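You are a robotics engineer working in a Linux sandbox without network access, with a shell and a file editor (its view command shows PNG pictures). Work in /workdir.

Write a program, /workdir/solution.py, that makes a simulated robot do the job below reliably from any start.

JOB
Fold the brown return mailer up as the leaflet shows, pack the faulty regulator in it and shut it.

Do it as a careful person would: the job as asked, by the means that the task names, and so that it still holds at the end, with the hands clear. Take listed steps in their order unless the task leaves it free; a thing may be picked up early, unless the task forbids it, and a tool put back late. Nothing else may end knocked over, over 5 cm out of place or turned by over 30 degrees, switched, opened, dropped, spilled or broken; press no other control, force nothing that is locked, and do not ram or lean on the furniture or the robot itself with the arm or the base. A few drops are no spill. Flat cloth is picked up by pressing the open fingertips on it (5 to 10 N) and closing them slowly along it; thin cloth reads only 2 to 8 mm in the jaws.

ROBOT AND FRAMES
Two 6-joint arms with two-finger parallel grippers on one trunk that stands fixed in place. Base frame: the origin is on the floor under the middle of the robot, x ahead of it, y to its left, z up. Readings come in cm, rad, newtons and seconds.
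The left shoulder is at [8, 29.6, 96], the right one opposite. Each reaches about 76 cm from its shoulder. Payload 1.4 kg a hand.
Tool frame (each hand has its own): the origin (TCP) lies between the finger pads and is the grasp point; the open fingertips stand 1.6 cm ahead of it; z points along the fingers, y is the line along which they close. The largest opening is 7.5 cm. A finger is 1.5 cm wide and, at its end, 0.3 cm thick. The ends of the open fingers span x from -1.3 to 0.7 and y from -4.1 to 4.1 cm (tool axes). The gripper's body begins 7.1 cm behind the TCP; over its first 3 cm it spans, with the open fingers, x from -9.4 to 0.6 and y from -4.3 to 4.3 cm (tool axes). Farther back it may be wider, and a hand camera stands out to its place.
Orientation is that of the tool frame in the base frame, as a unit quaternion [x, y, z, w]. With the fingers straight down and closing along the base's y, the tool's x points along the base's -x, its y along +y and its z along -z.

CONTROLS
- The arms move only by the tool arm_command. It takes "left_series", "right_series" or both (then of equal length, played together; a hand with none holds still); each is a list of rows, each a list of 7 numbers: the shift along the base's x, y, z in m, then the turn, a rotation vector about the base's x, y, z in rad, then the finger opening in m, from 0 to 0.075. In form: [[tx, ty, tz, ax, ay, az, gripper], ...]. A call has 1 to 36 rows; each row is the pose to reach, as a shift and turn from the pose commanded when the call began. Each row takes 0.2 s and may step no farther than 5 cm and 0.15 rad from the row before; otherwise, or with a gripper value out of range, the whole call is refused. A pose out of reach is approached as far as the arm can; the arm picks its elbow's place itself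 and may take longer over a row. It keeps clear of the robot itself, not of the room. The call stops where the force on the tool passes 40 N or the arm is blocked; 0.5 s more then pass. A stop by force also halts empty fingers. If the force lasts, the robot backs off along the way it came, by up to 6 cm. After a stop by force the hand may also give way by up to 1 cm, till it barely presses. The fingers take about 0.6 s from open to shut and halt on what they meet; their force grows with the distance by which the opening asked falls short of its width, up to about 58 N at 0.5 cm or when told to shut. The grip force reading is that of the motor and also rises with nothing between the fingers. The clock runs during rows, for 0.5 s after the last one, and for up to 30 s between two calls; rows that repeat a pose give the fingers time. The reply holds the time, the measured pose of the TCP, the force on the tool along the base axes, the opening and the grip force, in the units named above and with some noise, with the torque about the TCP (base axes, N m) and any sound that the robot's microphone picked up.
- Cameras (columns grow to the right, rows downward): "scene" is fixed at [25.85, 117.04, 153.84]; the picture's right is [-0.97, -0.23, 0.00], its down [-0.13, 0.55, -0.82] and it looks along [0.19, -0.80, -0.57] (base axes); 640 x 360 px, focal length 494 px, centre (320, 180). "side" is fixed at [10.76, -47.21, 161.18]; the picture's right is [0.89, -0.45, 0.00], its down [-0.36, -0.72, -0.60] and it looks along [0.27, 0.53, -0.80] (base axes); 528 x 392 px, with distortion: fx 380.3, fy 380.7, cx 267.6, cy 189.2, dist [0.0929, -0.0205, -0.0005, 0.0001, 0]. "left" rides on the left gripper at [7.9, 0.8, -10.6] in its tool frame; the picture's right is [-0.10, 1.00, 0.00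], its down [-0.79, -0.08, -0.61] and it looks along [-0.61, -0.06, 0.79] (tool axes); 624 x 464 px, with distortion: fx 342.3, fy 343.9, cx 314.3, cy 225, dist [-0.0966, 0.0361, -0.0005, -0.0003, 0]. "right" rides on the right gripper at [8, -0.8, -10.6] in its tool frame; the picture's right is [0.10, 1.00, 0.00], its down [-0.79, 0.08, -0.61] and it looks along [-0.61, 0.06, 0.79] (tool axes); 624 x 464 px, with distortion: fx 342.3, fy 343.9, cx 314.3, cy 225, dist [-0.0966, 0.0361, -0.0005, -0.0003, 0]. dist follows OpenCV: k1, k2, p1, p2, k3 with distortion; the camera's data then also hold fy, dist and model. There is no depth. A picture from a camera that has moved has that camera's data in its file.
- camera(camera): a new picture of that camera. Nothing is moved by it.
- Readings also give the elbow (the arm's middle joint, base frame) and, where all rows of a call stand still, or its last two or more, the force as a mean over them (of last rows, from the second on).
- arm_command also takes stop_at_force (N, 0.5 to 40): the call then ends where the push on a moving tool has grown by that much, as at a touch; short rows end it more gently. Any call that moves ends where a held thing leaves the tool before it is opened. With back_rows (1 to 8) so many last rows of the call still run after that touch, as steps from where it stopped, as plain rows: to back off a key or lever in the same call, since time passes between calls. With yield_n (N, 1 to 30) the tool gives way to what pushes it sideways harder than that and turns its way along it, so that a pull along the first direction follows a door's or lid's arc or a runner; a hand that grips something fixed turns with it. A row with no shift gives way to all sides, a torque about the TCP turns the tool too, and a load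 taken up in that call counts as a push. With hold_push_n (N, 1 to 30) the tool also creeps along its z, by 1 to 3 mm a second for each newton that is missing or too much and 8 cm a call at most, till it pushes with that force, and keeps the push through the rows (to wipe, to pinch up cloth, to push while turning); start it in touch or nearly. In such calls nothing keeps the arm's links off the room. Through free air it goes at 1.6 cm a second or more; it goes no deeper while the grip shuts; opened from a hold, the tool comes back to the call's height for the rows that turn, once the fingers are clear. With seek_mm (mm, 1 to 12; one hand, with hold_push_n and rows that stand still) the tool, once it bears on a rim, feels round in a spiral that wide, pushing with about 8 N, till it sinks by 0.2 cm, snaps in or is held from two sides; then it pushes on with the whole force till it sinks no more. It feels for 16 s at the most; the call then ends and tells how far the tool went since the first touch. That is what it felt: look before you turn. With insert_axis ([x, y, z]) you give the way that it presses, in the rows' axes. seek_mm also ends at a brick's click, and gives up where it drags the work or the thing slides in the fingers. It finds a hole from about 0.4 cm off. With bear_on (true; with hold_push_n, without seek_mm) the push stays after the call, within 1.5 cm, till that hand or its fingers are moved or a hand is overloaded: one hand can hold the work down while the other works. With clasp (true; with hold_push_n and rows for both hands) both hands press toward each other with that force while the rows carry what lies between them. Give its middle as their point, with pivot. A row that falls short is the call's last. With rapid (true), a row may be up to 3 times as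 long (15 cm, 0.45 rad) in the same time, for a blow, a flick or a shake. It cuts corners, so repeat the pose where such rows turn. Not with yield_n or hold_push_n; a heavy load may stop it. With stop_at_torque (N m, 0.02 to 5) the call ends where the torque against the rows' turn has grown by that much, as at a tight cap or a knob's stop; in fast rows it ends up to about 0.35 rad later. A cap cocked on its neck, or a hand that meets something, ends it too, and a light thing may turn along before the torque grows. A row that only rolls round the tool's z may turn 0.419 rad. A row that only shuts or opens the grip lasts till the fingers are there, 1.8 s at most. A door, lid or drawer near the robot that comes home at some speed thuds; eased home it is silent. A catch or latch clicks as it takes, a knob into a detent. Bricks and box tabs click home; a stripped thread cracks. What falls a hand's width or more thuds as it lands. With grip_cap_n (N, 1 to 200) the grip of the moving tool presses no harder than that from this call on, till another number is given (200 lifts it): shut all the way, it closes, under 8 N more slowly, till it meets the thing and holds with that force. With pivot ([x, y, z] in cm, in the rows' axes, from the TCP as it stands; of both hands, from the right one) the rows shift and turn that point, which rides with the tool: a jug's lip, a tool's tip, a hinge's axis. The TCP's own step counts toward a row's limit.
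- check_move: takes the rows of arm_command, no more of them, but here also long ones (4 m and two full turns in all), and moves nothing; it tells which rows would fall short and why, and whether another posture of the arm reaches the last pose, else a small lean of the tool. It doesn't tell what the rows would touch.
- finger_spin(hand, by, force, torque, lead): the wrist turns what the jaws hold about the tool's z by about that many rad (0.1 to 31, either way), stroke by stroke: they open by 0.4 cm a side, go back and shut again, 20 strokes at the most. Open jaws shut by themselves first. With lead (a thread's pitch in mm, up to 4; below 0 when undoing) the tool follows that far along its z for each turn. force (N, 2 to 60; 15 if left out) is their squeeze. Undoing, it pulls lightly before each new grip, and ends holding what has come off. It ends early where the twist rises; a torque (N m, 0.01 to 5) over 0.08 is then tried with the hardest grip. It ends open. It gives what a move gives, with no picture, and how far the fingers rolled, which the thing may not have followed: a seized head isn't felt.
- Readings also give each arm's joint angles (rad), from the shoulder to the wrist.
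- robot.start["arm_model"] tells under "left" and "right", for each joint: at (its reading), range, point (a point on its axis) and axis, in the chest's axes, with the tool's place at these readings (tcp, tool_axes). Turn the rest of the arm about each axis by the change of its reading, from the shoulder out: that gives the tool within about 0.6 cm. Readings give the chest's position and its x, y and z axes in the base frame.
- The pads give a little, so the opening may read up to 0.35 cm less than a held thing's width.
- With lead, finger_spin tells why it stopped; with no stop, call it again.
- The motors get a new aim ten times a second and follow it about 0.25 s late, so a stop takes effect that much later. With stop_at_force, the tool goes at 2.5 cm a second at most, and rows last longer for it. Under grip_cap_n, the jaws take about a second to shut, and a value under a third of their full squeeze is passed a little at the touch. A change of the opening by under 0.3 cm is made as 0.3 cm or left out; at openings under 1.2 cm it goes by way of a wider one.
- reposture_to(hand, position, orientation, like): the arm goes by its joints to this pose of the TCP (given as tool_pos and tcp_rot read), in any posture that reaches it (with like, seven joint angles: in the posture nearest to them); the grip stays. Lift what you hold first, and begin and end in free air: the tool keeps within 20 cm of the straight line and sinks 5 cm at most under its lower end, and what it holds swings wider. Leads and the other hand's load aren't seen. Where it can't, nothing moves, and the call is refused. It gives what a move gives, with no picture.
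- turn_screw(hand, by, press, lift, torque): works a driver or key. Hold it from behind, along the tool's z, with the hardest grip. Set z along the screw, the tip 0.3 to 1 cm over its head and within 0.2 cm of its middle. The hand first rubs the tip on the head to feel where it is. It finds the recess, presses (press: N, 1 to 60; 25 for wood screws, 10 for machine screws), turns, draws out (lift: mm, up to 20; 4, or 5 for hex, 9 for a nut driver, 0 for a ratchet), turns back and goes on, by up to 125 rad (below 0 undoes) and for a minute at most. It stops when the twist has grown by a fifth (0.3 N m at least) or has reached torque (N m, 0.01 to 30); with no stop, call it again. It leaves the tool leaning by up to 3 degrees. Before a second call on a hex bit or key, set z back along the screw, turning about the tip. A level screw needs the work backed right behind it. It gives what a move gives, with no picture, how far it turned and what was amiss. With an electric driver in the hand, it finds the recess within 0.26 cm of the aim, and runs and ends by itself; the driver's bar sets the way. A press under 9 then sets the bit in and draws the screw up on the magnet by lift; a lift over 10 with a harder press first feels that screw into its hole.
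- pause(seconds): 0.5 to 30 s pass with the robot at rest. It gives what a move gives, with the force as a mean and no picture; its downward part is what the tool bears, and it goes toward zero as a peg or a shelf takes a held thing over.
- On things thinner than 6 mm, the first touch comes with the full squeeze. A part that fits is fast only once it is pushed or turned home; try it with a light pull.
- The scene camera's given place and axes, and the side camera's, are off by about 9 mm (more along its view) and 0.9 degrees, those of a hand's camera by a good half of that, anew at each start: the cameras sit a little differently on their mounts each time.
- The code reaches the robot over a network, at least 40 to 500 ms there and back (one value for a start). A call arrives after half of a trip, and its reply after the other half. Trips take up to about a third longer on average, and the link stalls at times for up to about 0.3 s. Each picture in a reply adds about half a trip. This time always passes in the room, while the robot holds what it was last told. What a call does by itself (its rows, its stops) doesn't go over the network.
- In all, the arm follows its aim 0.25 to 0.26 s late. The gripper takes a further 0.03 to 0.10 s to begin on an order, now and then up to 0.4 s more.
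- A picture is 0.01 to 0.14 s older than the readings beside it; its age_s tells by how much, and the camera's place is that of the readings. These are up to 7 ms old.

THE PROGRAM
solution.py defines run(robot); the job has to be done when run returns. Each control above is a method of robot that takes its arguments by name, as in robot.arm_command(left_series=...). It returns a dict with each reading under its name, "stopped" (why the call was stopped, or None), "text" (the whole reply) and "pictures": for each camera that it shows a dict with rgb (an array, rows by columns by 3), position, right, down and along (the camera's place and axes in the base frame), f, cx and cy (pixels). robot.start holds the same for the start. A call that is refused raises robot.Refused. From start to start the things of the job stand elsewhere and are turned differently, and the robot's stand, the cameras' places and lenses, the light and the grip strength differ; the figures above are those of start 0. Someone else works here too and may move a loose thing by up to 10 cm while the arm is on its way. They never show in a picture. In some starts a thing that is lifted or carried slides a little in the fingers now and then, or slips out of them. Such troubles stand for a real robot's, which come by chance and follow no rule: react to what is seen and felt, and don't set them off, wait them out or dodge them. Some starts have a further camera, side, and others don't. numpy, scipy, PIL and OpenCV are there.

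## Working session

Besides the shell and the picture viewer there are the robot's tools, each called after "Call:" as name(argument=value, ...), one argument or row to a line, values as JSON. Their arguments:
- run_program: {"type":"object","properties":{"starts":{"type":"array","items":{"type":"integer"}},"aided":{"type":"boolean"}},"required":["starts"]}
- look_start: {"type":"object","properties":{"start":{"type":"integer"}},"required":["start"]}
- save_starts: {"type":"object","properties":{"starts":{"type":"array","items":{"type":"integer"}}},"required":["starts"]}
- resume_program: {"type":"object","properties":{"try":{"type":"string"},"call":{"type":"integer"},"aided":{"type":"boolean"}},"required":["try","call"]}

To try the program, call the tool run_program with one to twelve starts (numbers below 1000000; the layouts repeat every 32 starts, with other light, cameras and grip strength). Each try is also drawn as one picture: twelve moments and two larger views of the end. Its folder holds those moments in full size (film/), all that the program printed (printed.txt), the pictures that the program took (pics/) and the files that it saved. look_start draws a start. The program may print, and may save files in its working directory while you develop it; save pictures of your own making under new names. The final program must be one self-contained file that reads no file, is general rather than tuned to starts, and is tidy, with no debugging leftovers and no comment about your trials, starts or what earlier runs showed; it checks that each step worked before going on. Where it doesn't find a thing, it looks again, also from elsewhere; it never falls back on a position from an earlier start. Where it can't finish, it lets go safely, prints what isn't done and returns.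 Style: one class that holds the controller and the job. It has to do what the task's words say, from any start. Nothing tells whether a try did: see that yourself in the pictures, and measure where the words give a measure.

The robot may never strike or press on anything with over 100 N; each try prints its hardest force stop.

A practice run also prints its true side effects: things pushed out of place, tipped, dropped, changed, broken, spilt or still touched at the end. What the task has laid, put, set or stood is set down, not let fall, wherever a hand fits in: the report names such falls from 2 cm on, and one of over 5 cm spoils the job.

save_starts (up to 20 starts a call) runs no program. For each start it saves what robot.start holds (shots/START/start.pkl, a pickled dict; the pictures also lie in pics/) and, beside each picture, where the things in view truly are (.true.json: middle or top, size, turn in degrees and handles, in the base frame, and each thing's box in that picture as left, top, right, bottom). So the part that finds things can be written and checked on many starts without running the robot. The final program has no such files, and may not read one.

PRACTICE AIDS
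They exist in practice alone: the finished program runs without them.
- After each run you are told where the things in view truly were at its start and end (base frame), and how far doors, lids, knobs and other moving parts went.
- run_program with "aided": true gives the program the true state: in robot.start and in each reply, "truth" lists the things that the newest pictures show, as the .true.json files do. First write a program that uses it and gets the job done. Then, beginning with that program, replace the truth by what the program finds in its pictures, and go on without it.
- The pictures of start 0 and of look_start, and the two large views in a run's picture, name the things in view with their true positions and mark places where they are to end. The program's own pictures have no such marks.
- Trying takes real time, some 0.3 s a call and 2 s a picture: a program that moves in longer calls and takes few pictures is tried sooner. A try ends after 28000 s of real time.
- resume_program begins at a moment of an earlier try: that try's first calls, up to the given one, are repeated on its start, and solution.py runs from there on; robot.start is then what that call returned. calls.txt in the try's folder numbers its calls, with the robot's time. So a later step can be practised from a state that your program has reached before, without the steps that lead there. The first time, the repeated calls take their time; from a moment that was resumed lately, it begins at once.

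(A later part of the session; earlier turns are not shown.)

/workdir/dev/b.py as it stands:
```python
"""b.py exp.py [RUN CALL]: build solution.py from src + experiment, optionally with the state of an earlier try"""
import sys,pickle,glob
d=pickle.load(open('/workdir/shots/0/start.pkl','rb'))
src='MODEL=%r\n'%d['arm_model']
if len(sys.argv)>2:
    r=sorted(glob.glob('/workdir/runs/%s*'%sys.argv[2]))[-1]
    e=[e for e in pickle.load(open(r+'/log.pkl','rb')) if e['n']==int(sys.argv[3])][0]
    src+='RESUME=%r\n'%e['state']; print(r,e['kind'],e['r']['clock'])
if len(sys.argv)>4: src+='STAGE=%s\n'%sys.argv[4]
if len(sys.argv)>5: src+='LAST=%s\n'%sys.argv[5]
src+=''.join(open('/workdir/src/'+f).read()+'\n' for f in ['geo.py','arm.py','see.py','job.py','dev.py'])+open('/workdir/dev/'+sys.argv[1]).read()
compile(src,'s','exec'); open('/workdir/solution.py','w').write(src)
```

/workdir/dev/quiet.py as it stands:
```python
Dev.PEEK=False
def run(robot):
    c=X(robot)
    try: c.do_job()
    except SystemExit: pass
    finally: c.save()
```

Call:
run_program(
  starts=[64,65],
)

```text
start 64: the program ran to its end; ended at 1097 s after 394 calls; force stops 0; side effects: none; picture: runs/098_start64/film.png
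truly, at the start (base frame, cm): brown return mailer middle [43.1, 24.0, 74.1], turned 34.0 degrees; faulty regulator middle [49.6, -11.9, 76.0], turned -152.0 degrees; brown return mailer inside top [42.8, 24.4, 74.3], turned 34.0 degrees; brown return mailer lid middle [33.8, 37.6, 74.1], turned to -0.0 degrees (shut 90.0, open 0.0); brown return mailer back wall middle [38.4, 30.9, 74.1], turned to -0.0 degrees (shut 90.0, open 0.0); brown return mailer left lid wing middle [25.4, 32.0, 74.1], turned to 0.0 degrees (shut 90.0, open 0.0); brown return mailer left back ear middle [29.0, 24.3, 74.1], turned to 0.0 degrees (shut 90.0, open 0.0); brown return mailer tuck flap middle [29.4, 44.0, 74.1], turned to -0.0 degrees (shut 90.0, open 0.0); brown return mailer right lid wing middle [42.1, 43.4, 74.1], turned to 0.0 degrees (shut 90.0, open 0.0); brown return mailer left outer wall middle [33.1, 17.3, 74.1], turned to -0.0 degrees (shut 90.0, open 0.0); brown return mailer right back ear middle [47.9, 37.2, 74.1], turned to 0.0 degrees (shut 90.0, open 0.0); brown return mailer left wall top middle [30.7, 15.6, 74.1], turned to 0.0 degrees (shut 90.0, open 0.0); brown return mailer left inner wall middle [28.2, 13.9, 74.1], turned to 0.0 degrees (shut 90.0, open 0.0); brown return mailer right outer wall middle [53.0, 30.8, 74.1], turned to -0.0 degrees (shut 90.0, open 0.0); brown return mailer front wall middle [47.7, 17.2, 74.1], turned to 0.0 degrees (shut 90.0, open 0.0); brown return mailer left front ear middle [38.2, 10.8, 74.1], turned to -0.0 degrees (shut 90.0, open 0.0)
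truly, at the end (base frame, cm): brown return mailer middle [41.3, 10.3, 74.1], turned -90.0 degrees; faulty regulator middle [42.0, 9.6, 75.9], turned -90.0 degrees; brown return mailer inside top [41.7, 10.3, 74.3], turned -90.0 degrees; brown return mailer left wall top middle [41.3, 19.3, 79.4], turned to 90.5 degrees (shut 90.0, open 0.0); brown return mailer left front ear middle [38.1, 19.3, 76.7], turned to 89.5 degrees (shut 90.0, open 0.0); brown return mailer left outer wall middle [41.3, 19.7, 76.8], turned to 89.5 degrees (shut 90.0, open 0.0); brown return mailer left inner wall middle [41.3, 19.0, 76.8], turned to 88.7 degrees (shut 90.0, open 0.0); brown return mailer left lid wing middle [41.3, 18.4, 77.3], turned to 93.3 degrees (shut 90.0, open 0.0); brown return mailer left back ear middle [44.4, 19.3, 76.6], turned to 89.5 degrees (shut 90.0, open 0.0); brown return mailer front wall middle [35.6, 10.3, 76.8], turned to 89.1 degrees (shut 90.0, open 0.0); brown return mailer tuck flap middle [35.9, 10.3, 76.7], turned to 88.5 degrees (shut 90.0, open 0.0); brown return mailer lid middle [41.3, 10.3, 79.2], turned to 91.0 degrees (shut 90.0, open 0.0); regulator tray middle [49.9, -11.7, 74.7], turned -152.0 degrees; brown return mailer back wall middle [46.9, 10.3, 76.8], turned to 91.4 degrees (shut 90.0, open 0.0)
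truly, parts that move: brown return mailer lid turns from 90 (shut) to 0 (open) degrees: -0 at the start, -8.5 to 91 on the way, 91 at the end; brown return mailer back wall turns from 90 (shut) to 0 (open) degrees: -0 at the start, -0.1 to 151.9 on the way, 91.4 at the end; brown return mailer left lid wing turns from 90 (shut) to 0 (open) degrees: 0 at the start, 0 to 156.5 on the way, 93.3 at the end; brown return mailer left back ear turns from 90 (shut) to 0 (open) degrees: 0 at the start, -49.1 to 152.3 on the way, 89.5 at the end; brown return mailer tuck flap turns from 90 (shut) to 0 (open) degrees: -0 at the start, -0 to 117.9 on the way, 88.5 at the end; brown return mailer right lid wing turns from 90 (shut) to 0 (open) degrees: 0 at the start, 0 to 157 on the way, 93.6 at the end; brown return mailer left outer wall turns from 90 (shut) to 0 (open) degrees: -0 at the start, -0.1 to 90.5 on the way, 89.5 at the end; brown return mailer right back ear turns from 90 (shut) to 0 (open) degrees: 0 at the start, -49.1 to 150.6 on the way, 89.5 at the end
The regulator is packed and the mailer is shut.

start 65: the program ran to its end; ended at 1087 s after 420 calls; force stops 0; side effects: none; picture: runs/098_start65/film.png
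truly, at the start (base frame, cm): brown return mailer middle [46.9, 2.6, 74.1], turned -99.0 degrees; faulty regulator middle [52.4, -25.3, 76.0], turned 57.0 degrees; brown return mailer inside top [47.3, 2.6, 74.3], turned -99.0 degrees; brown return mailer right inner wall middle [44.1, -15.1, 74.1], turned to 0.0 degrees (shut 90.0, open 0.0); brown return mailer right front ear middle [37.0, -7.4, 74.1], turned to -0.0 degrees (shut 90.0, open 0.0); brown return mailer right wall top middle [44.6, -12.2, 74.1], turned to 0.0 degrees (shut 90.0, open 0.0); brown return mailer right outer wall middle [45.0, -9.2, 74.1], turned to -0.0 degrees (shut 90.0, open 0.0); regulator tray middle [52.2, -25.6, 74.7], turned 57.0 degrees; brown return mailer front wall middle [38.7, 3.9, 74.1], turned to 0.0 degrees (shut 90.0, open 0.0); brown return mailer left front ear middle [40.6, 15.2, 74.1], turned to -0.0 degrees (shut 90.0, open 0.0); brown return mailer right back ear middle [53.2, -10.0, 74.1], turned to 0.0 degrees (shut 90.0, open 0.0); brown return mailer left outer wall middle [48.8, 14.5, 74.1], turned to -0.0 degrees (shut 90.0, open 0.0); brown return mailer left wall top middle [49.3, 17.4, 74.1], turned to 0.0 degrees (shut 90.0, open 0.0); brown return mailer left inner wall middle [49.7, 20.3, 74.1], turned to 0.0 degrees (shut 90.0, open 0.0); brown return mailer right lid wing middle [61.7, -10.0, 74.1], turned to 0.0 degrees (shut 90.0, open 0.0); brown return mailer back wall middle [55.1, 1.3, 74.1], turned to -0.0 degrees (shut 90.0, open 0.0)
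truly, at the end (base frame, cm): brown return mailer middle [41.5, 10.9, 74.1], turned -88.0 degrees; faulty regulator middle [41.8, 11.5, 75.9], turned 91.0 degrees; brown return mailer inside top [41.9, 10.9, 74.3], turned -88.0 degrees; brown return mailer left wall top middle [41.2, 19.9, 79.4], turned to 92.2 degrees (shut 90.0, open 0.0); brown return mailer left front ear middle [38.0, 19.8, 76.7], turned to 89.5 degrees (shut 90.0, open 0.0); brown return mailer left outer wall middle [41.2, 20.2, 76.8], turned to 89.5 degrees (shut 90.0, open 0.0); regulator tray middle [52.2, -25.6, 74.7], turned 57.0 degrees; brown return mailer left inner wall middle [41.2, 19.5, 76.8], turned to 87.0 degrees (shut 90.0, open 0.0); brown return mailer left lid wing middle [41.3, 19.1, 77.3], turned to 91.1 degrees (shut 90.0, open 0.0); brown return mailer left back ear middle [44.4, 20.0, 76.6], turned to 89.5 degrees (shut 90.0, open 0.0); brown return mailer front wall middle [35.8, 10.7, 76.8], turned to 89.1 degrees (shut 90.0, open 0.0); brown return mailer lid middle [41.5, 10.9, 79.2], turned to 91.1 degrees (shut 90.0, open 0.0); brown return mailer tuck flap middle [36.1, 10.7, 76.7], turned to 88.5 degrees (shut 90.0, open 0.0)
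truly, parts that move: brown return mailer right inner wall turns from 90 (shut) to 0 (open) degrees: 0 at the start, 0 to 111.3 on the way, 87.3 at the end; brown return mailer right front ear turns from 90 (shut) to 0 (open) degrees: -0 at the start, -0 to 159.7 on the way, 89.5 at the end; brown return mailer right wall top turns from 90 (shut) to 0 (open) degrees: 0 at the start, -0.1 to 98.8 on the way, 92 at the end; brown return mailer right outer wall turns from 90 (shut) to 0 (open) degrees: -0 at the start, -0 to 90.5 on the way, 89.5 at the end; brown return mailer front wall turns from 90 (shut) to 0 (open) degrees: 0 at the start, -0.1 to 91 on the way, 89.1 at the end; brown return mailer left front ear turns from 90 (shut) to 0 (open) degrees: -0 at the start, -0 to 162.8 on the way, 89.5 at the end; brown return mailer right back ear turns from 90 (shut) to 0 (open) degrees: 0 at the start, -48.2 to 149.3 on the way, 89.5 at the end; brown return mailer left outer wall turns from 90 (shut) to 0 (open) degrees: -0 at the start, -0.1 to 90.5 on the way, 89.5 at the end
The regulator is packed and the mailer is shut.
```

View /workdir/runs/098_start64/film.png

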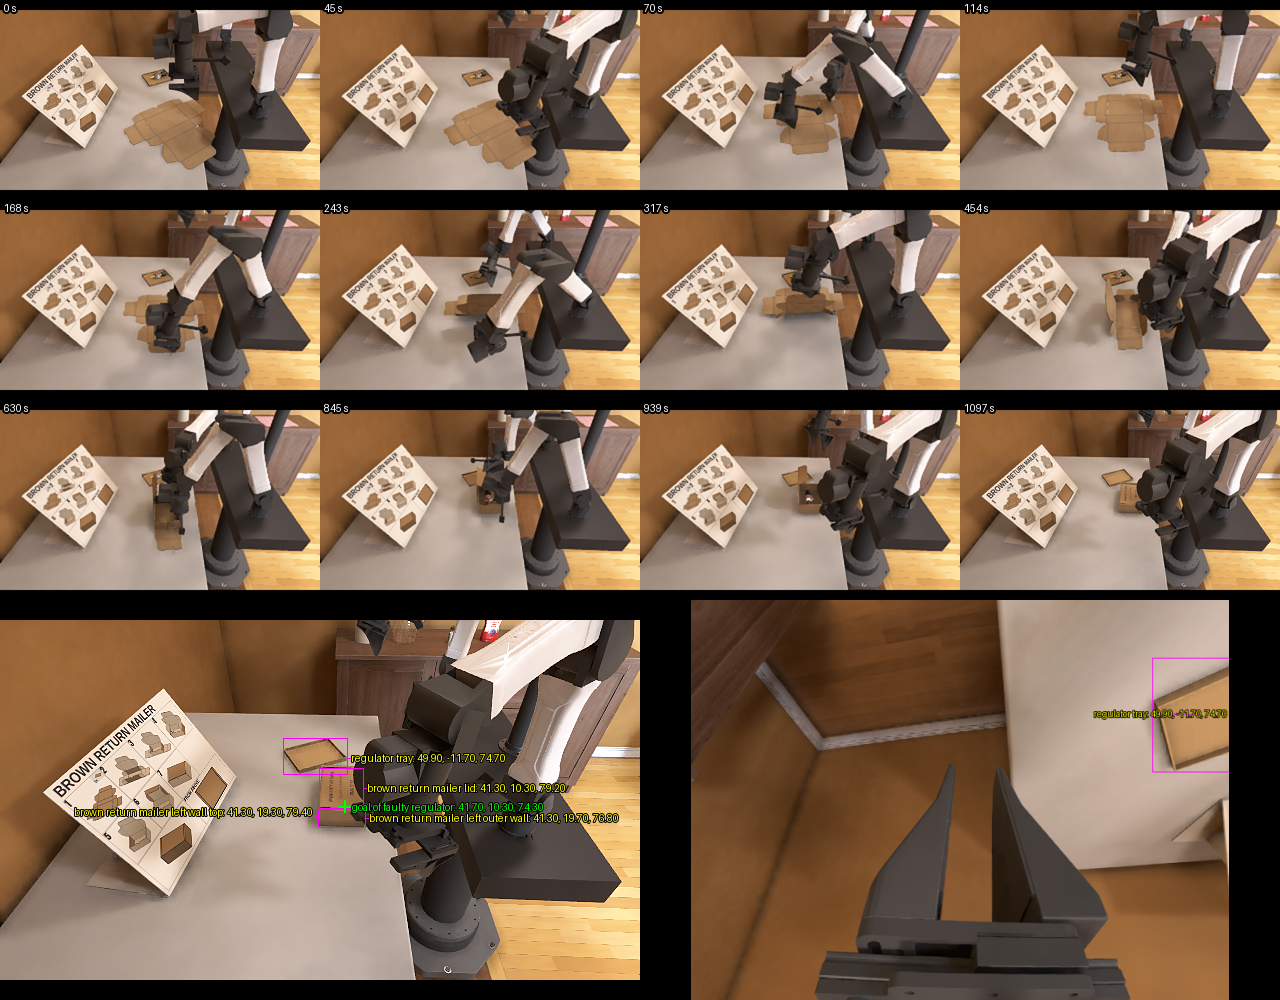

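```bash
cd /workdir && cp solution.py dev/final_098.py; ls dev/leaf.png; python3 dev/b.py quiet.py
```

```text
dev/leaf.png
```

View /workdir/dev/leaf.png

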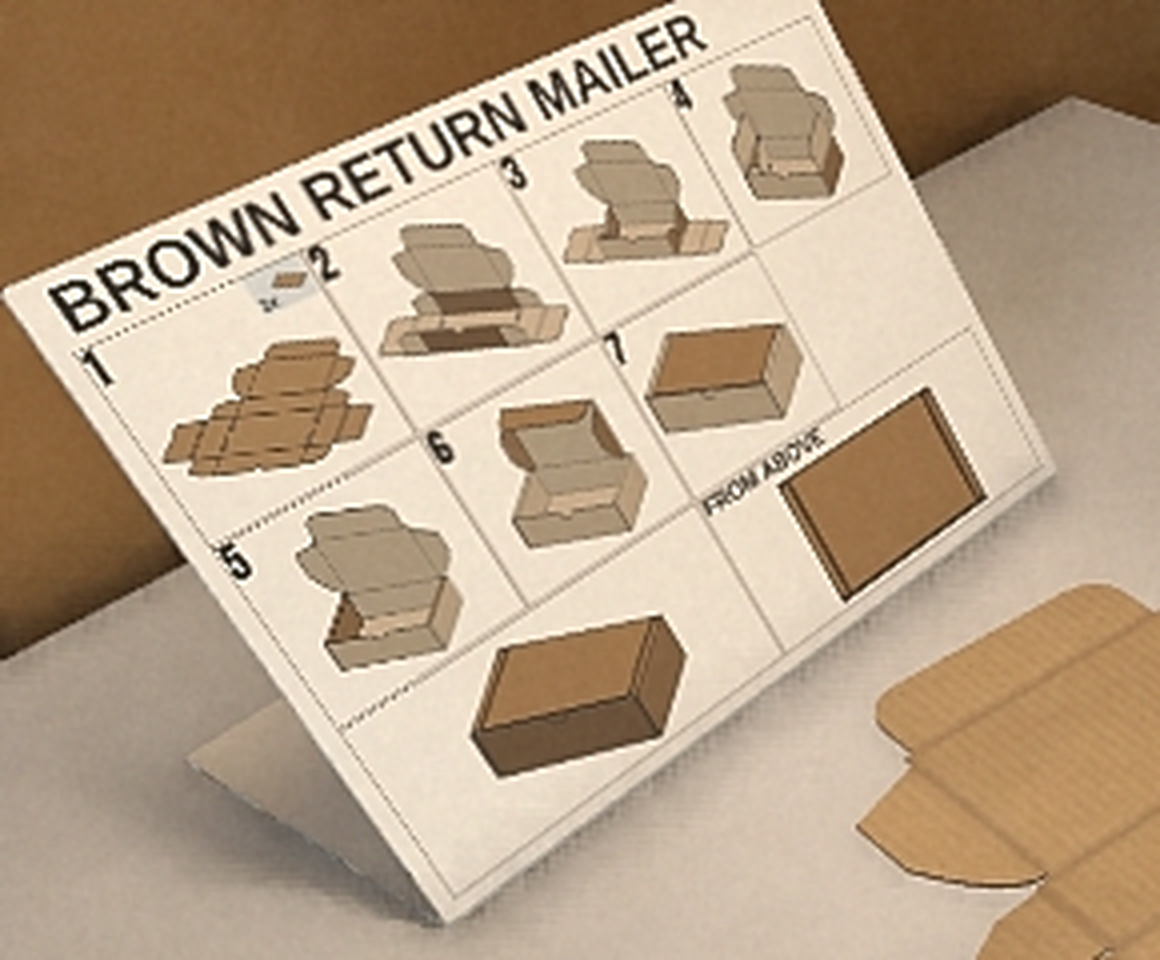

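Call:
run_program(
  starts=[66,67,68,69,70,71,72,73,74,75,76,77],
  aided=true,
)

```text
start 66: the program crashed; ended at 3 s after 1 calls; force stops 0; side effects: none; picture: runs/099_start66/film.png
truly, at the start (base frame, cm): brown return mailer middle [40.7, 15.7, 74.1], turned -67.0 degrees; faulty regulator middle [46.0, -15.9, 76.0], turned 87.0 degrees; brown return mailer inside top [41.1, 15.8, 74.3], turned -67.0 degrees; brown return mailer left front ear middle [28.7, 22.9, 74.1], turned to -0.0 degrees (shut 90.0, open 0.0); brown return mailer left outer wall middle [36.0, 26.7, 74.1], turned to -0.0 degrees (shut 90.0, open 0.0); brown return mailer left wall top middle [34.8, 29.4, 74.1], turned to 0.0 degrees (shut 90.0, open 0.0); brown return mailer front wall middle [33.1, 12.4, 74.1], turned to 0.0 degrees (shut 90.0, open 0.0); brown return mailer left inner wall middle [33.6, 32.1, 74.1], turned to 0.0 degrees (shut 90.0, open 0.0); brown return mailer left back ear middle [43.7, 29.4, 74.1], turned to 0.0 degrees (shut 90.0, open 0.0); brown return mailer back wall middle [48.4, 18.9, 74.1], turned to -0.0 degrees (shut 90.0, open 0.0); brown return mailer right front ear middle [37.8, 1.9, 74.1], turned to -0.0 degrees (shut 90.0, open 0.0); brown return mailer right outer wall middle [45.5, 4.6, 74.1], turned to -0.0 degrees (shut 90.0, open 0.0); brown return mailer left lid wing middle [51.9, 31.5, 74.1], turned to 0.0 degrees (shut 90.0, open 0.0); brown return mailer lid middle [55.8, 22.2, 74.1], turned to -0.0 degrees (shut 90.0, open 0.0); brown return mailer right back ear middle [52.8, 8.4, 74.1], turned to 0.0 degrees (shut 90.0, open 0.0); brown return mailer right wall top middle [46.7, 1.9, 74.1], turned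 to 0.0 degrees (shut 90.0, open 0.0)
truly, at the end (base frame, cm): brown return mailer middle [40.7, 15.7, 74.1], turned -67.0 degrees; faulty regulator middle [46.0, -15.9, 76.0], turned 87.0 degrees; brown return mailer inside top [41.1, 15.8, 74.3], turned -67.0 degrees; brown return mailer left outer wall middle [36.0, 26.7, 74.1], turned to -0.0 degrees (shut 90.0, open 0.0); brown return mailer left front ear middle [28.7, 22.9, 74.1], turned to -0.0 degrees (shut 90.0, open 0.0); brown return mailer left wall top middle [34.8, 29.4, 74.1], turned to 0.0 degrees (shut 90.0, open 0.0); brown return mailer front wall middle [33.1, 12.4, 74.1], turned to 0.0 degrees (shut 90.0, open 0.0); brown return mailer left inner wall middle [33.6, 32.1, 74.1], turned to 0.0 degrees (shut 90.0, open 0.0); brown return mailer left back ear middle [43.7, 29.4, 74.1], turned to 0.0 degrees (shut 90.0, open 0.0); brown return mailer back wall middle [48.4, 18.9, 74.1], turned to -0.0 degrees (shut 90.0, open 0.0); brown return mailer left lid wing middle [51.9, 31.5, 74.1], turned to 0.0 degrees (shut 90.0, open 0.0); brown return mailer right front ear middle [37.8, 1.9, 74.1], turned to -0.0 degrees (shut 90.0, open 0.0); brown return mailer right outer wall middle [45.5, 4.6, 74.1], turned to -0.0 degrees (shut 90.0, open 0.0); brown return mailer lid middle [55.8, 22.2, 74.1], turned to -0.0 degrees (shut 90.0, open 0.0); brown return mailer right back ear middle [52.8, 8.4, 74.1], turned to 0.0 degrees (shut 90.0, open 0.0); brown return mailer right wall top middle [46.7, 1.9, 74.1], turned to 0.0 degrees (shut 90.0, open 0.0)
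truly, parts that move: brown return mailer left front ear turns from 90 (shut) to 0 (open) degrees: -0 at the start, -0 to -0 on the way, -0 at the end; brown return mailer left outer wall turns from 90 (shut) to 0 (open) degrees: -0 at the start, -0 to -0 on the way, -0 at the end; brown return mailer left wall top turns from 90 (shut) to 0 (open) degrees: 0 at the start, 0 to 0 on the way, 0 at the end; brown return mailer front wall turns from 90 (shut) to 0 (open) degrees: 0 at the start, 0 to 0 on the way, 0 at the end; brown return mailer left inner wall turns from 90 (shut) to 0 (open) degrees: 0 at the start, 0 to 0 on the way, 0 at the end; brown return mailer left back ear turns from 90 (shut) to 0 (open) degrees: 0 at the start, 0 to 0 on the way, 0 at the end; brown return mailer back wall turns from 90 (shut) to 0 (open) degrees: -0 at the start, -0 to -0 on the way, -0 at the end; brown return mailer right front ear turns from 90 (shut) to 0 (open) degrees: -0 at the start, -0 to -0 on the way, -0 at the end
1 1   start [ 39.5  18.5 -66. ] 0.9386690597389346
Traceback (most recent call last):
  File "solution.py", line 1788, in run
    try: c.do_job()
         ~~~~~~~~^^
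  File "solution.py", line 889, in do_job
    self.achieve('finding the blank and the regulator', self.survey)
    ~~~~~~~~~~~~^^^^^^^^^^^^^^^^^^^^^^^^^^^^^^^^^^^^^^^^^^^^^^^^^^^^
  File "solution.py", line 1780, in achieve
    Job.achieve(self,task,work,done,**creases)
    ~~~~~~~~~~~^^^^^^^^^^^^^^^^^^^^^^^^^^^^^^^
  File "solution.py", line 928, in achieve
    work()
    ~~~~^^
  File "solution.py", line 996, in survey
    self.find_mailer()
    ~~~~~~~~~~~~~~~~^^
  File "solution.py", line 1011, in find_mailer
    pic = self.look_from_afar(hand, vec(*place, TABLE + 2), 38)
  File "solution.py", line 824, in look_from_afar
    self.travel(hand, (*self.aim_for(hand, p[usable[0]], R[usable[0]], np.zeros(3), np.zeros(3)), 7.5))
    ~~~~~~~~~~~^^^^^^^^^^^^^^^^^^^^^^^^^^^^^^^^^^^^^^^^^^^^^^^^^^^^^^^^^^^^^^^^^^^^^^^^^^^^^^^^^^^^^^^^
  File "solution.py", line 483, in travel
    self.move(hand, *way, step=4.5, turn=0.14, **options)
    ~~~~~~~~~^^^^^^^^^^^^^^^^^^^^^^^^^^^^^^^^^^^^^^^^^^^^
  File "solution.py", line 460, in move
    self.go({hand: way}, **options)
    ~~~~~~~^^^^^^^^^^^^^^^^^^^^^^^^
  File "solution.py", line 441, in go
    self.call('arm_command', **call, **options)
    ~~~~~~~~~^^^^^^^^^^^^^^^^^^^^^^^^^^^^^^^^^^
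  File "solution.py", line 409, in call
    self.note(control, arguments)  # DEV
    ~~~~~~~~~^^^^^^^^^^^^^^^^^^^^
  File "solution.py", line 1750, in note
    self.log.append(dict(kind='pic' if kw else 'move',n=self.n,state=self.state(),stack=st[2:8],r={k:v for k,v in r.items() if k not in('pictures','arm_model')},**kw))
                                                                     ~~~~~~~~~~^^
  File "solution.py", line 1740, in state
    def state(self): return pickle.dumps({k:v for k,v in self.__dict__.items() if k not in('log','robot','reply','arm','truth')})
                            ~~~~~~~~~~~~^^^^^^^^^^^^^^^^^^^^^^^^^^^^^^^^^^^^^^^^^^^^^^^^^^^^^^^^^^^^^^^^^^^^^^^^^^^^^^^^^^^^^^^^^
_pickle.PicklingError: Can't pickle <class '<run_path>.Hitch'>: import of module '<run_path>' failed

start 67: the program crashed; ended at 3 s after 1 calls; force stops 0; side effects: none; picture: runs/099_start67/film.png
truly, at the start (base frame, cm): brown return mailer middle [47.6, 12.7, 74.1], turned -100.0 degrees; faulty regulator middle [58.3, -19.7, 76.0], turned 89.0 degrees; brown return mailer inside top [48.0, 12.6, 74.3], turned -100.0 degrees; brown return mailer left front ear middle [41.6, 25.4, 74.1], turned to -0.0 degrees (shut 90.0, open 0.0); brown return mailer front wall middle [39.5, 14.1, 74.1], turned to 0.0 degrees (shut 90.0, open 0.0); brown return mailer left outer wall middle [49.7, 24.5, 74.1], turned to -0.0 degrees (shut 90.0, open 0.0); brown return mailer left wall top middle [50.2, 27.4, 74.1], turned to 0.0 degrees (shut 90.0, open 0.0); brown return mailer left inner wall middle [50.7, 30.3, 74.1], turned to 0.0 degrees (shut 90.0, open 0.0); brown return mailer right front ear middle [37.6, 2.8, 74.1], turned to -0.0 degrees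 (shut 90.0, open 0.0); brown return mailer left back ear middle [57.7, 22.6, 74.1], turned to 0.0 degrees (shut 90.0, open 0.0); brown return mailer back wall middle [55.8, 11.2, 74.1], turned to -0.0 degrees (shut 90.0, open 0.0); brown return mailer right outer wall middle [45.6, 0.8, 74.1], turned to -0.0 degrees (shut 90.0, open 0.0); brown return mailer right wall top middle [45.1, -2.1, 74.1], turned to 0.0 degrees (shut 90.0, open 0.0); brown return mailer right back ear middle [53.7, 0.0, 74.1], turned to 0.0 degrees (shut 90.0, open 0.0); brown return mailer right inner wall middle [44.6, -5.0, 74.1], turned to 0.0 degrees (shut 90.0, open 0.0); brown return mailer left lid wing middle [65.7, 19.8, 74.1], turned to 0.0 degrees (shut 90.0, open 0.0)
truly, at the end (base frame, cm): brown return mailer middle [47.6, 12.7, 74.1], turned -100.0 degrees; faulty regulator middle [58.3, -19.7, 76.0], turned 89.0 degrees; brown return mailer inside top [48.0, 12.6, 74.3], turned -100.0 degrees; brown return mailer front wall middle [39.5, 14.1, 74.1], turned to 0.0 degrees (shut 90.0, open 0.0); brown return mailer left front ear middle [41.6, 25.4, 74.1], turned to -0.0 degrees (shut 90.0, open 0.0); brown return mailer left outer wall middle [49.7, 24.5, 74.1], turned to -0.0 degrees (shut 90.0, open 0.0); brown return mailer right front ear middle [37.6, 2.8, 74.1], turned to -0.0 degrees (shut 90.0, open 0.0); brown return mailer left wall top middle [50.2, 27.4, 74.1], turned to 0.0 degrees (shut 90.0, open 0.0); brown return mailer back wall middle [55.8, 11.2, 74.1], turned to -0.0 degrees (shut 90.0, open 0.0); brown return mailer right outer wall middle [45.6, 0.8, 74.1], turned to -0.0 degrees (shut 90.0, open 0.0); brown return mailer left inner wall middle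 [50.7, 30.3, 74.1], turned to 0.0 degrees (shut 90.0, open 0.0); brown return mailer left back ear middle [57.7, 22.6, 74.1], turned to 0.0 degrees (shut 90.0, open 0.0); brown return mailer right wall top middle [45.1, -2.1, 74.1], turned to 0.0 degrees (shut 90.0, open 0.0); brown return mailer right back ear middle [53.7, 0.0, 74.1], turned to 0.0 degrees (shut 90.0, open 0.0); brown return mailer right inner wall middle [44.6, -5.0, 74.1], turned to 0.0 degrees (shut 90.0, open 0.0); brown return mailer lid middle [63.9, 9.8, 74.1], turned to -0.0 degrees (shut 90.0, open 0.0)
truly, parts that move: brown return mailer left front ear turns from 90 (shut) to 0 (open) degrees: -0 at the start, -0 to -0 on the way, -0 at the end; brown return mailer front wall turns from 90 (shut) to 0 (open) degrees: 0 at the start, 0 to 0 on the way, 0 at the end; brown return mailer left outer wall turns from 90 (shut) to 0 (open) degrees: -0 at the start, -0 to -0 on the way, -0 at the end; brown return mailer left wall top turns from 90 (shut) to 0 (open) degrees: 0 at the start, 0 to 0 on the way, 0 at the end; brown return mailer left inner wall turns from 90 (shut) to 0 (open) degrees: 0 at the start, 0 to 0 on the way, 0 at the end; brown return mailer right front ear turns from 90 (shut) to 0 (open) degrees: -0 at the start, -0 to -0 on the way, -0 at the end; brown return mailer left back ear turns from 90 (shut) to 0 (open) degrees: 0 at the start, 0 to 0 on the way, 0 at the end; brown return mailer back wall turns from 90 (shut) to 0 (open) degrees: -0 at the start, -0 to -0 on the way, -0 at the end
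1 1   start [  47.     12.5  -100.01] 0.795247590965722
Traceback (most recent call last):
  File "solution.py", line 1788, in run
    try: c.do_job()
         ~~~~~~~~^^
  File "solution.py", line 889, in do_job
    self.achieve('finding the blank and the regulator', self.survey)
    ~~~~~~~~~~~~^^^^^^^^^^^^^^^^^^^^^^^^^^^^^^^^^^^^^^^^^^^^^^^^^^^^
  File "solution.py", line 1780, in achieve
    Job.achieve(self,task,work,done,**creases)
    ~~~~~~~~~~~^^^^^^^^^^^^^^^^^^^^^^^^^^^^^^^
  File "solution.py", line 928, in achieve
    work()
    ~~~~^^
  File "solution.py", line 996, in survey
    self.find_mailer()
    ~~~~~~~~~~~~~~~~^^
  File "solution.py", line 1011, in find_mailer
    pic = self.look_from_afar(hand, vec(*place, TABLE + 2), 38)
  File "solution.py", line 824, in look_from_afar
    self.travel(hand, (*self.aim_for(hand, p[usable[0]], R[usable[0]], np.zeros(3), np.zeros(3)), 7.5))
    ~~~~~~~~~~~^^^^^^^^^^^^^^^^^^^^^^^^^^^^^^^^^^^^^^^^^^^^^^^^^^^^^^^^^^^^^^^^^^^^^^^^^^^^^^^^^^^^^^^^
  File "solution.py", line 483, in travel
    self.move(hand, *way, step=4.5, turn=0.14, **options)
    ~~~~~~~~~^^^^^^^^^^^^^^^^^^^^^^^^^^^^^^^^^^^^^^^^^^^^
  File "solution.py", line 460, in move
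    self.go({hand: way}, **options)
    ~~~~~~~^^^^^^^^^^^^^^^^^^^^^^^^
  File "solution.py", line 441, in go
    self.call('arm_command', **call, **options)
    ~~~~~~~~~^^^^^^^^^^^^^^^^^^^^^^^^^^^^^^^^^^
  File "solution.py", line 409, in call
    self.note(control, arguments)  # DEV
    ~~~~~~~~~^^^^^^^^^^^^^^^^^^^^
  File "solution.py", line 1750, in note
    self.log.append(dict(kind='pic' if kw else 'move',n=self.n,state=self.state(),stack=st[2:8],r={k:v for k,v in r.items() if k not in('pictures','arm_model')},**kw))
                                                                     ~~~~~~~~~~^^
  File "solution.py", line 1740, in state
    def state(self): return pickle.dumps({k:v for k,v in self.__dict__.items() if k not in('log','robot','reply','arm','truth')})
                            ~~~~~~~~~~~~^^^^^^^^^^^^^^^^^^^^^^^^^^^^^^^^^^^^^^^^^^^^^^^^^^^^^^^^^^^^^^^^^^^^^^^^^^^^^^^^^^^^^^^^^
_pickle.PicklingError: Can't pickle <class '<run_path>.Hitch'>: import of module '<run_path>' failed

start 68: the program crashed; ended at 4 s after 1 calls; force stops 0; side effects: none; picture: runs/099_start68/film.png
truly, at the start (base frame, cm): brown return mailer middle [41.2, 6.1, 74.1], turned 28.0 degrees; faulty regulator middle [38.2, -22.0, 76.0], turned -94.0 degrees; brown return mailer inside top [41.0, 6.4, 74.3], turned 28.0 degrees; brown return mailer left front ear middle [34.9, -6.5, 74.1], turned to -0.0 degrees (shut 90.0, open 0.0); brown return mailer left back ear middle [27.3, 8.0, 74.1], turned to 0.0 degrees (shut 90.0, open 0.0); brown return mailer left inner wall middle [25.4, -2.3, 74.1], turned to 0.0 degrees (shut 90.0, open 0.0); brown return mailer left wall top middle [28.0, -0.9, 74.1], turned to 0.0 degrees (shut 90.0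, open 0.0); regulator tray middle [38.2, -21.6, 74.7], turned -94.0 degrees; brown return mailer back wall middle [37.3, 13.4, 74.1], turned to -0.0 degrees (shut 90.0, open 0.0); brown return mailer left outer wall middle [30.6, 0.5, 74.1], turned to -0.0 degrees (shut 90.0, open 0.0); brown return mailer left lid wing middle [24.5, 16.0, 74.1], turned to 0.0 degrees (shut 90.0, open 0.0); brown return mailer lid middle [33.5, 20.6, 74.1], turned to -0.0 degrees (shut 90.0, open 0.0); brown return mailer front wall middle [45.1, -1.2, 74.1], turned to 0.0 degrees (shut 90.0, open 0.0); brown return mailer tuck flap middle [29.9, 27.5, 74.1], turned to -0.0 degrees (shut 90.0, open 0.0); brown return mailer right back ear middle [47.5, 18.7, 74.1], turned to 0.0 degrees (shut 90.0, open 0.0); brown return mailer right lid wing middle [42.4, 25.5, 74.1], turned to 0.0 degrees (shut 90.0, open 0.0)
truly, at the end (base frame, cm): brown return mailer middle [41.2, 6.1, 74.1], turned 28.0 degrees; faulty regulator middle [38.2, -22.0, 76.0], turned -94.0 degrees; brown return mailer inside top [41.0, 6.4, 74.3], turned 28.0 degrees; brown return mailer left front ear middle [34.9, -6.5, 74.1], turned to -0.0 degrees (shut 90.0, open 0.0); brown return mailer left inner wall middle [25.4, -2.3, 74.1], turned to 0.0 degrees (shut 90.0, open 0.0); brown return mailer left wall top middle [28.0, -0.9, 74.1], turned to 0.0 degrees (shut 90.0, open 0.0); regulator tray middle [38.2, -21.6, 74.7], turned -94.0 degrees; brown return mailer left outer wall middle [30.6, 0.5, 74.1], turned to -0.0 degrees (shut 90.0, open 0.0); brown return mailer left back ear middle [27.3, 8.0, 74.1], turned to 0.0 degrees (shut 90.0, open 0.0); brown return mailer back wall middle [37.3, 13.4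, 74.1], turned to -0.0 degrees (shut 90.0, open 0.0); brown return mailer left lid wing middle [24.5, 16.0, 74.1], turned to 0.0 degrees (shut 90.0, open 0.0); brown return mailer lid middle [33.5, 20.6, 74.1], turned to -0.0 degrees (shut 90.0, open 0.0); brown return mailer front wall middle [45.1, -1.2, 74.1], turned to 0.0 degrees (shut 90.0, open 0.0); brown return mailer tuck flap middle [29.9, 27.5, 74.1], turned to -0.0 degrees (shut 90.0, open 0.0); brown return mailer right lid wing middle [42.4, 25.5, 74.1], turned to 0.0 degrees (shut 90.0, open 0.0); brown return mailer right back ear middle [47.5, 18.7, 74.1], turned to 0.0 degrees (shut 90.0, open 0.0)
truly, parts that move: brown return mailer left front ear turns from 90 (shut) to 0 (open) degrees: -0 at the start, -0 to -0 on the way, -0 at the end; brown return mailer left back ear turns from 90 (shut) to 0 (open) degrees: 0 at the start, 0 to 0 on the way, 0 at the end; brown return mailer left inner wall turns from 90 (shut) to 0 (open) degrees: 0 at the start, 0 to 0 on the way, 0 at the end; brown return mailer left wall top turns from 90 (shut) to 0 (open) degrees: 0 at the start, 0 to 0 on the way, 0 at the end; brown return mailer back wall turns from 90 (shut) to 0 (open) degrees: -0 at the start, -0 to -0 on the way, -0 at the end; brown return mailer left outer wall turns from 90 (shut) to 0 (open) degrees: -0 at the start, -0 to -0 on the way, -0 at the end; brown return mailer left lid wing turns from 90 (shut) to 0 (open) degrees: 0 at the start, 0 to 0 on the way, 0 at the end; brown return mailer lid turns from 90 (shut) to 0 (open) degrees: -0 at the start, -0 to -0 on the way, -0 at the end
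1 1   start [41.   4.5 28. ] 0.7331782518146194
Traceback (most recent call last):
  File "solution.py", line 1788, in run
    try: c.do_job()
         ~~~~~~~~^^
  File "solution.py", line 889, in do_job
    self.achieve('finding the blank and the regulator', self.survey)
    ~~~~~~~~~~~~^^^^^^^^^^^^^^^^^^^^^^^^^^^^^^^^^^^^^^^^^^^^^^^^^^^^
  File "solution.py", line 1780, in achieve
    Job.achieve(self,task,work,done,**creases)
    ~~~~~~~~~~~^^^^^^^^^^^^^^^^^^^^^^^^^^^^^^^
  File "solution.py", line 928, in achieve
    work()
    ~~~~^^
  File "solution.py", line 996, in survey
    self.find_mailer()
    ~~~~~~~~~~~~~~~~^^
  File "solution.py", line 1011, in find_mailer
    pic = self.look_from_afar(hand, vec(*place, TABLE + 2), 38)
  File "solution.py", line 824, in look_from_afar
    self.travel(hand, (*self.aim_for(hand, p[usable[0]], R[usable[0]], np.zeros(3), np.zeros(3)), 7.5))
    ~~~~~~~~~~~^^^^^^^^^^^^^^^^^^^^^^^^^^^^^^^^^^^^^^^^^^^^^^^^^^^^^^^^^^^^^^^^^^^^^^^^^^^^^^^^^^^^^^^^
  File "solution.py", line 483, in travel
    self.move(hand, *way, step=4.5, turn=0.14, **options)
    ~~~~~~~~~^^^^^^^^^^^^^^^^^^^^^^^^^^^^^^^^^^^^^^^^^^^^
  File "solution.py", line 460, in move
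    self.go({hand: way}, **options)
    ~~~~~~~^^^^^^^^^^^^^^^^^^^^^^^^
  File "solution.py", line 441, in go
    self.call('arm_command', **call, **options)
    ~~~~~~~~~^^^^^^^^^^^^^^^^^^^^^^^^^^^^^^^^^^
  File "solution.py", line 409, in call
    self.note(control, arguments)  # DEV
    ~~~~~~~~~^^^^^^^^^^^^^^^^^^^^
  File "solution.py", line 1750, in note
    self.log.append(dict(kind='pic' if kw else 'move',n=self.n,state=self.state(),stack=st[2:8],r={k:v for k,v in r.items() if k not in('pictures','arm_model')},**kw))
                                                                     ~~~~~~~~~~^^
  File "solution.py", line 1740, in state
    def state(self): return pickle.dumps({k:v for k,v in self.__dict__.items() if k not in('log','robot','reply','arm','truth')})
                            ~~~~~~~~~~~~^^^^^^^^^^^^^^^^^^^^^^^^^^^^^^^^^^^^^^^^^^^^^^^^^^^^^^^^^^^^^^^^^^^^^^^^^^^^^^^^^^^^^^^^^
_pickle.PicklingError: Can't pickle <class '<run_path>.Hitch'>: import of module '<run_path>' failed

start 69: the program crashed; ended at 3 s after 1 calls; force stops 0; side effects: none; picture: runs/099_start69/film.png
truly, at the start (base frame, cm): brown return mailer middle [49.9, 13.5, 74.1], turned 62.0 degrees; faulty regulator middle [49.7, -15.7, 76.0], turned 0.0 degrees; brown return mailer inside top [49.5, 13.7, 74.3], turned 62.0 degrees; brown return mailer lid middle [35.4, 21.3, 74.1], turned to -0.0 degrees (shut 90.0, open 0.0); brown return mailer tuck flap middle [28.6, 25.0, 74.1], turned to -0.0 degrees (shut 90.0, open 0.0); brown return mailer left lid wing middle [30.5, 12.5, 74.1], turned to 0.0 degrees (shut 90.0, open 0.0); brown return mailer back wall middle [42.6, 17.5, 74.1], turned to -0.0 degrees (shut 90.0, open 0.0); brown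 return mailer right lid wing middle [40.1, 30.3, 74.1], turned to 0.0 degrees (shut 90.0, open 0.0); brown return mailer left back ear middle [37.2, 7.3, 74.1], turned to 0.0 degrees (shut 90.0, open 0.0); brown return mailer right back ear middle [48.1, 27.5, 74.1], turned to 0.0 degrees (shut 90.0, open 0.0); brown return mailer left outer wall middle [44.2, 3.0, 74.1], turned to -0.0 degrees (shut 90.0, open 0.0); brown return mailer right outer wall middle [55.6, 24.1, 74.1], turned to -0.0 degrees (shut 90.0, open 0.0); brown return mailer left wall top middle [42.8, 0.3, 74.1], turned to 0.0 degrees (shut 90.0, open 0.0); brown return mailer right wall top middle [57.0, 26.7, 74.1], turned to 0.0 degrees (shut 90.0, open 0.0); brown return mailer left inner wall middle [41.4, -2.3, 74.1], turned to 0.0 degrees (shut 90.0, open 0.0); brown return mailer right inner wall middle [58.4, 29.3, 74.1], turned to 0.0 degrees (shut 90.0, open 0.0)
truly, at the end (base frame, cm): brown return mailer middle [49.9, 13.5, 74.1], turned 62.0 degrees; faulty regulator middle [49.7, -15.7, 76.0], turned 0.0 degrees; brown return mailer inside top [49.5, 13.7, 74.3], turned 62.0 degrees; brown return mailer lid middle [35.4, 21.3, 74.1], turned to -0.0 degrees (shut 90.0, open 0.0); brown return mailer back wall middle [42.6, 17.5, 74.1], turned to -0.0 degrees (shut 90.0, open 0.0); brown return mailer left lid wing middle [30.5, 12.5, 74.1], turned to 0.0 degrees (shut 90.0, open 0.0); brown return mailer right lid wing middle [40.1, 30.3, 74.1], turned to 0.0 degrees (shut 90.0, open 0.0); brown return mailer tuck flap middle [28.6, 25.0, 74.1], turned to -0.0 degrees (shut 90.0, open 0.0); brown return mailer left back ear middle [37.2, 7.3, 74.1], turned to 0.0 degrees (shut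 90.0, open 0.0); brown return mailer right back ear middle [48.1, 27.5, 74.1], turned to 0.0 degrees (shut 90.0, open 0.0); brown return mailer left outer wall middle [44.2, 3.0, 74.1], turned to -0.0 degrees (shut 90.0, open 0.0); brown return mailer right outer wall middle [55.6, 24.1, 74.1], turned to -0.0 degrees (shut 90.0, open 0.0); brown return mailer left wall top middle [42.8, 0.3, 74.1], turned to 0.0 degrees (shut 90.0, open 0.0); brown return mailer right wall top middle [57.0, 26.7, 74.1], turned to 0.0 degrees (shut 90.0, open 0.0); brown return mailer front wall middle [57.2, 9.6, 74.1], turned to 0.0 degrees (shut 90.0, open 0.0); brown return mailer left inner wall middle [41.4, -2.3, 74.1], turned to 0.0 degrees (shut 90.0, open 0.0)
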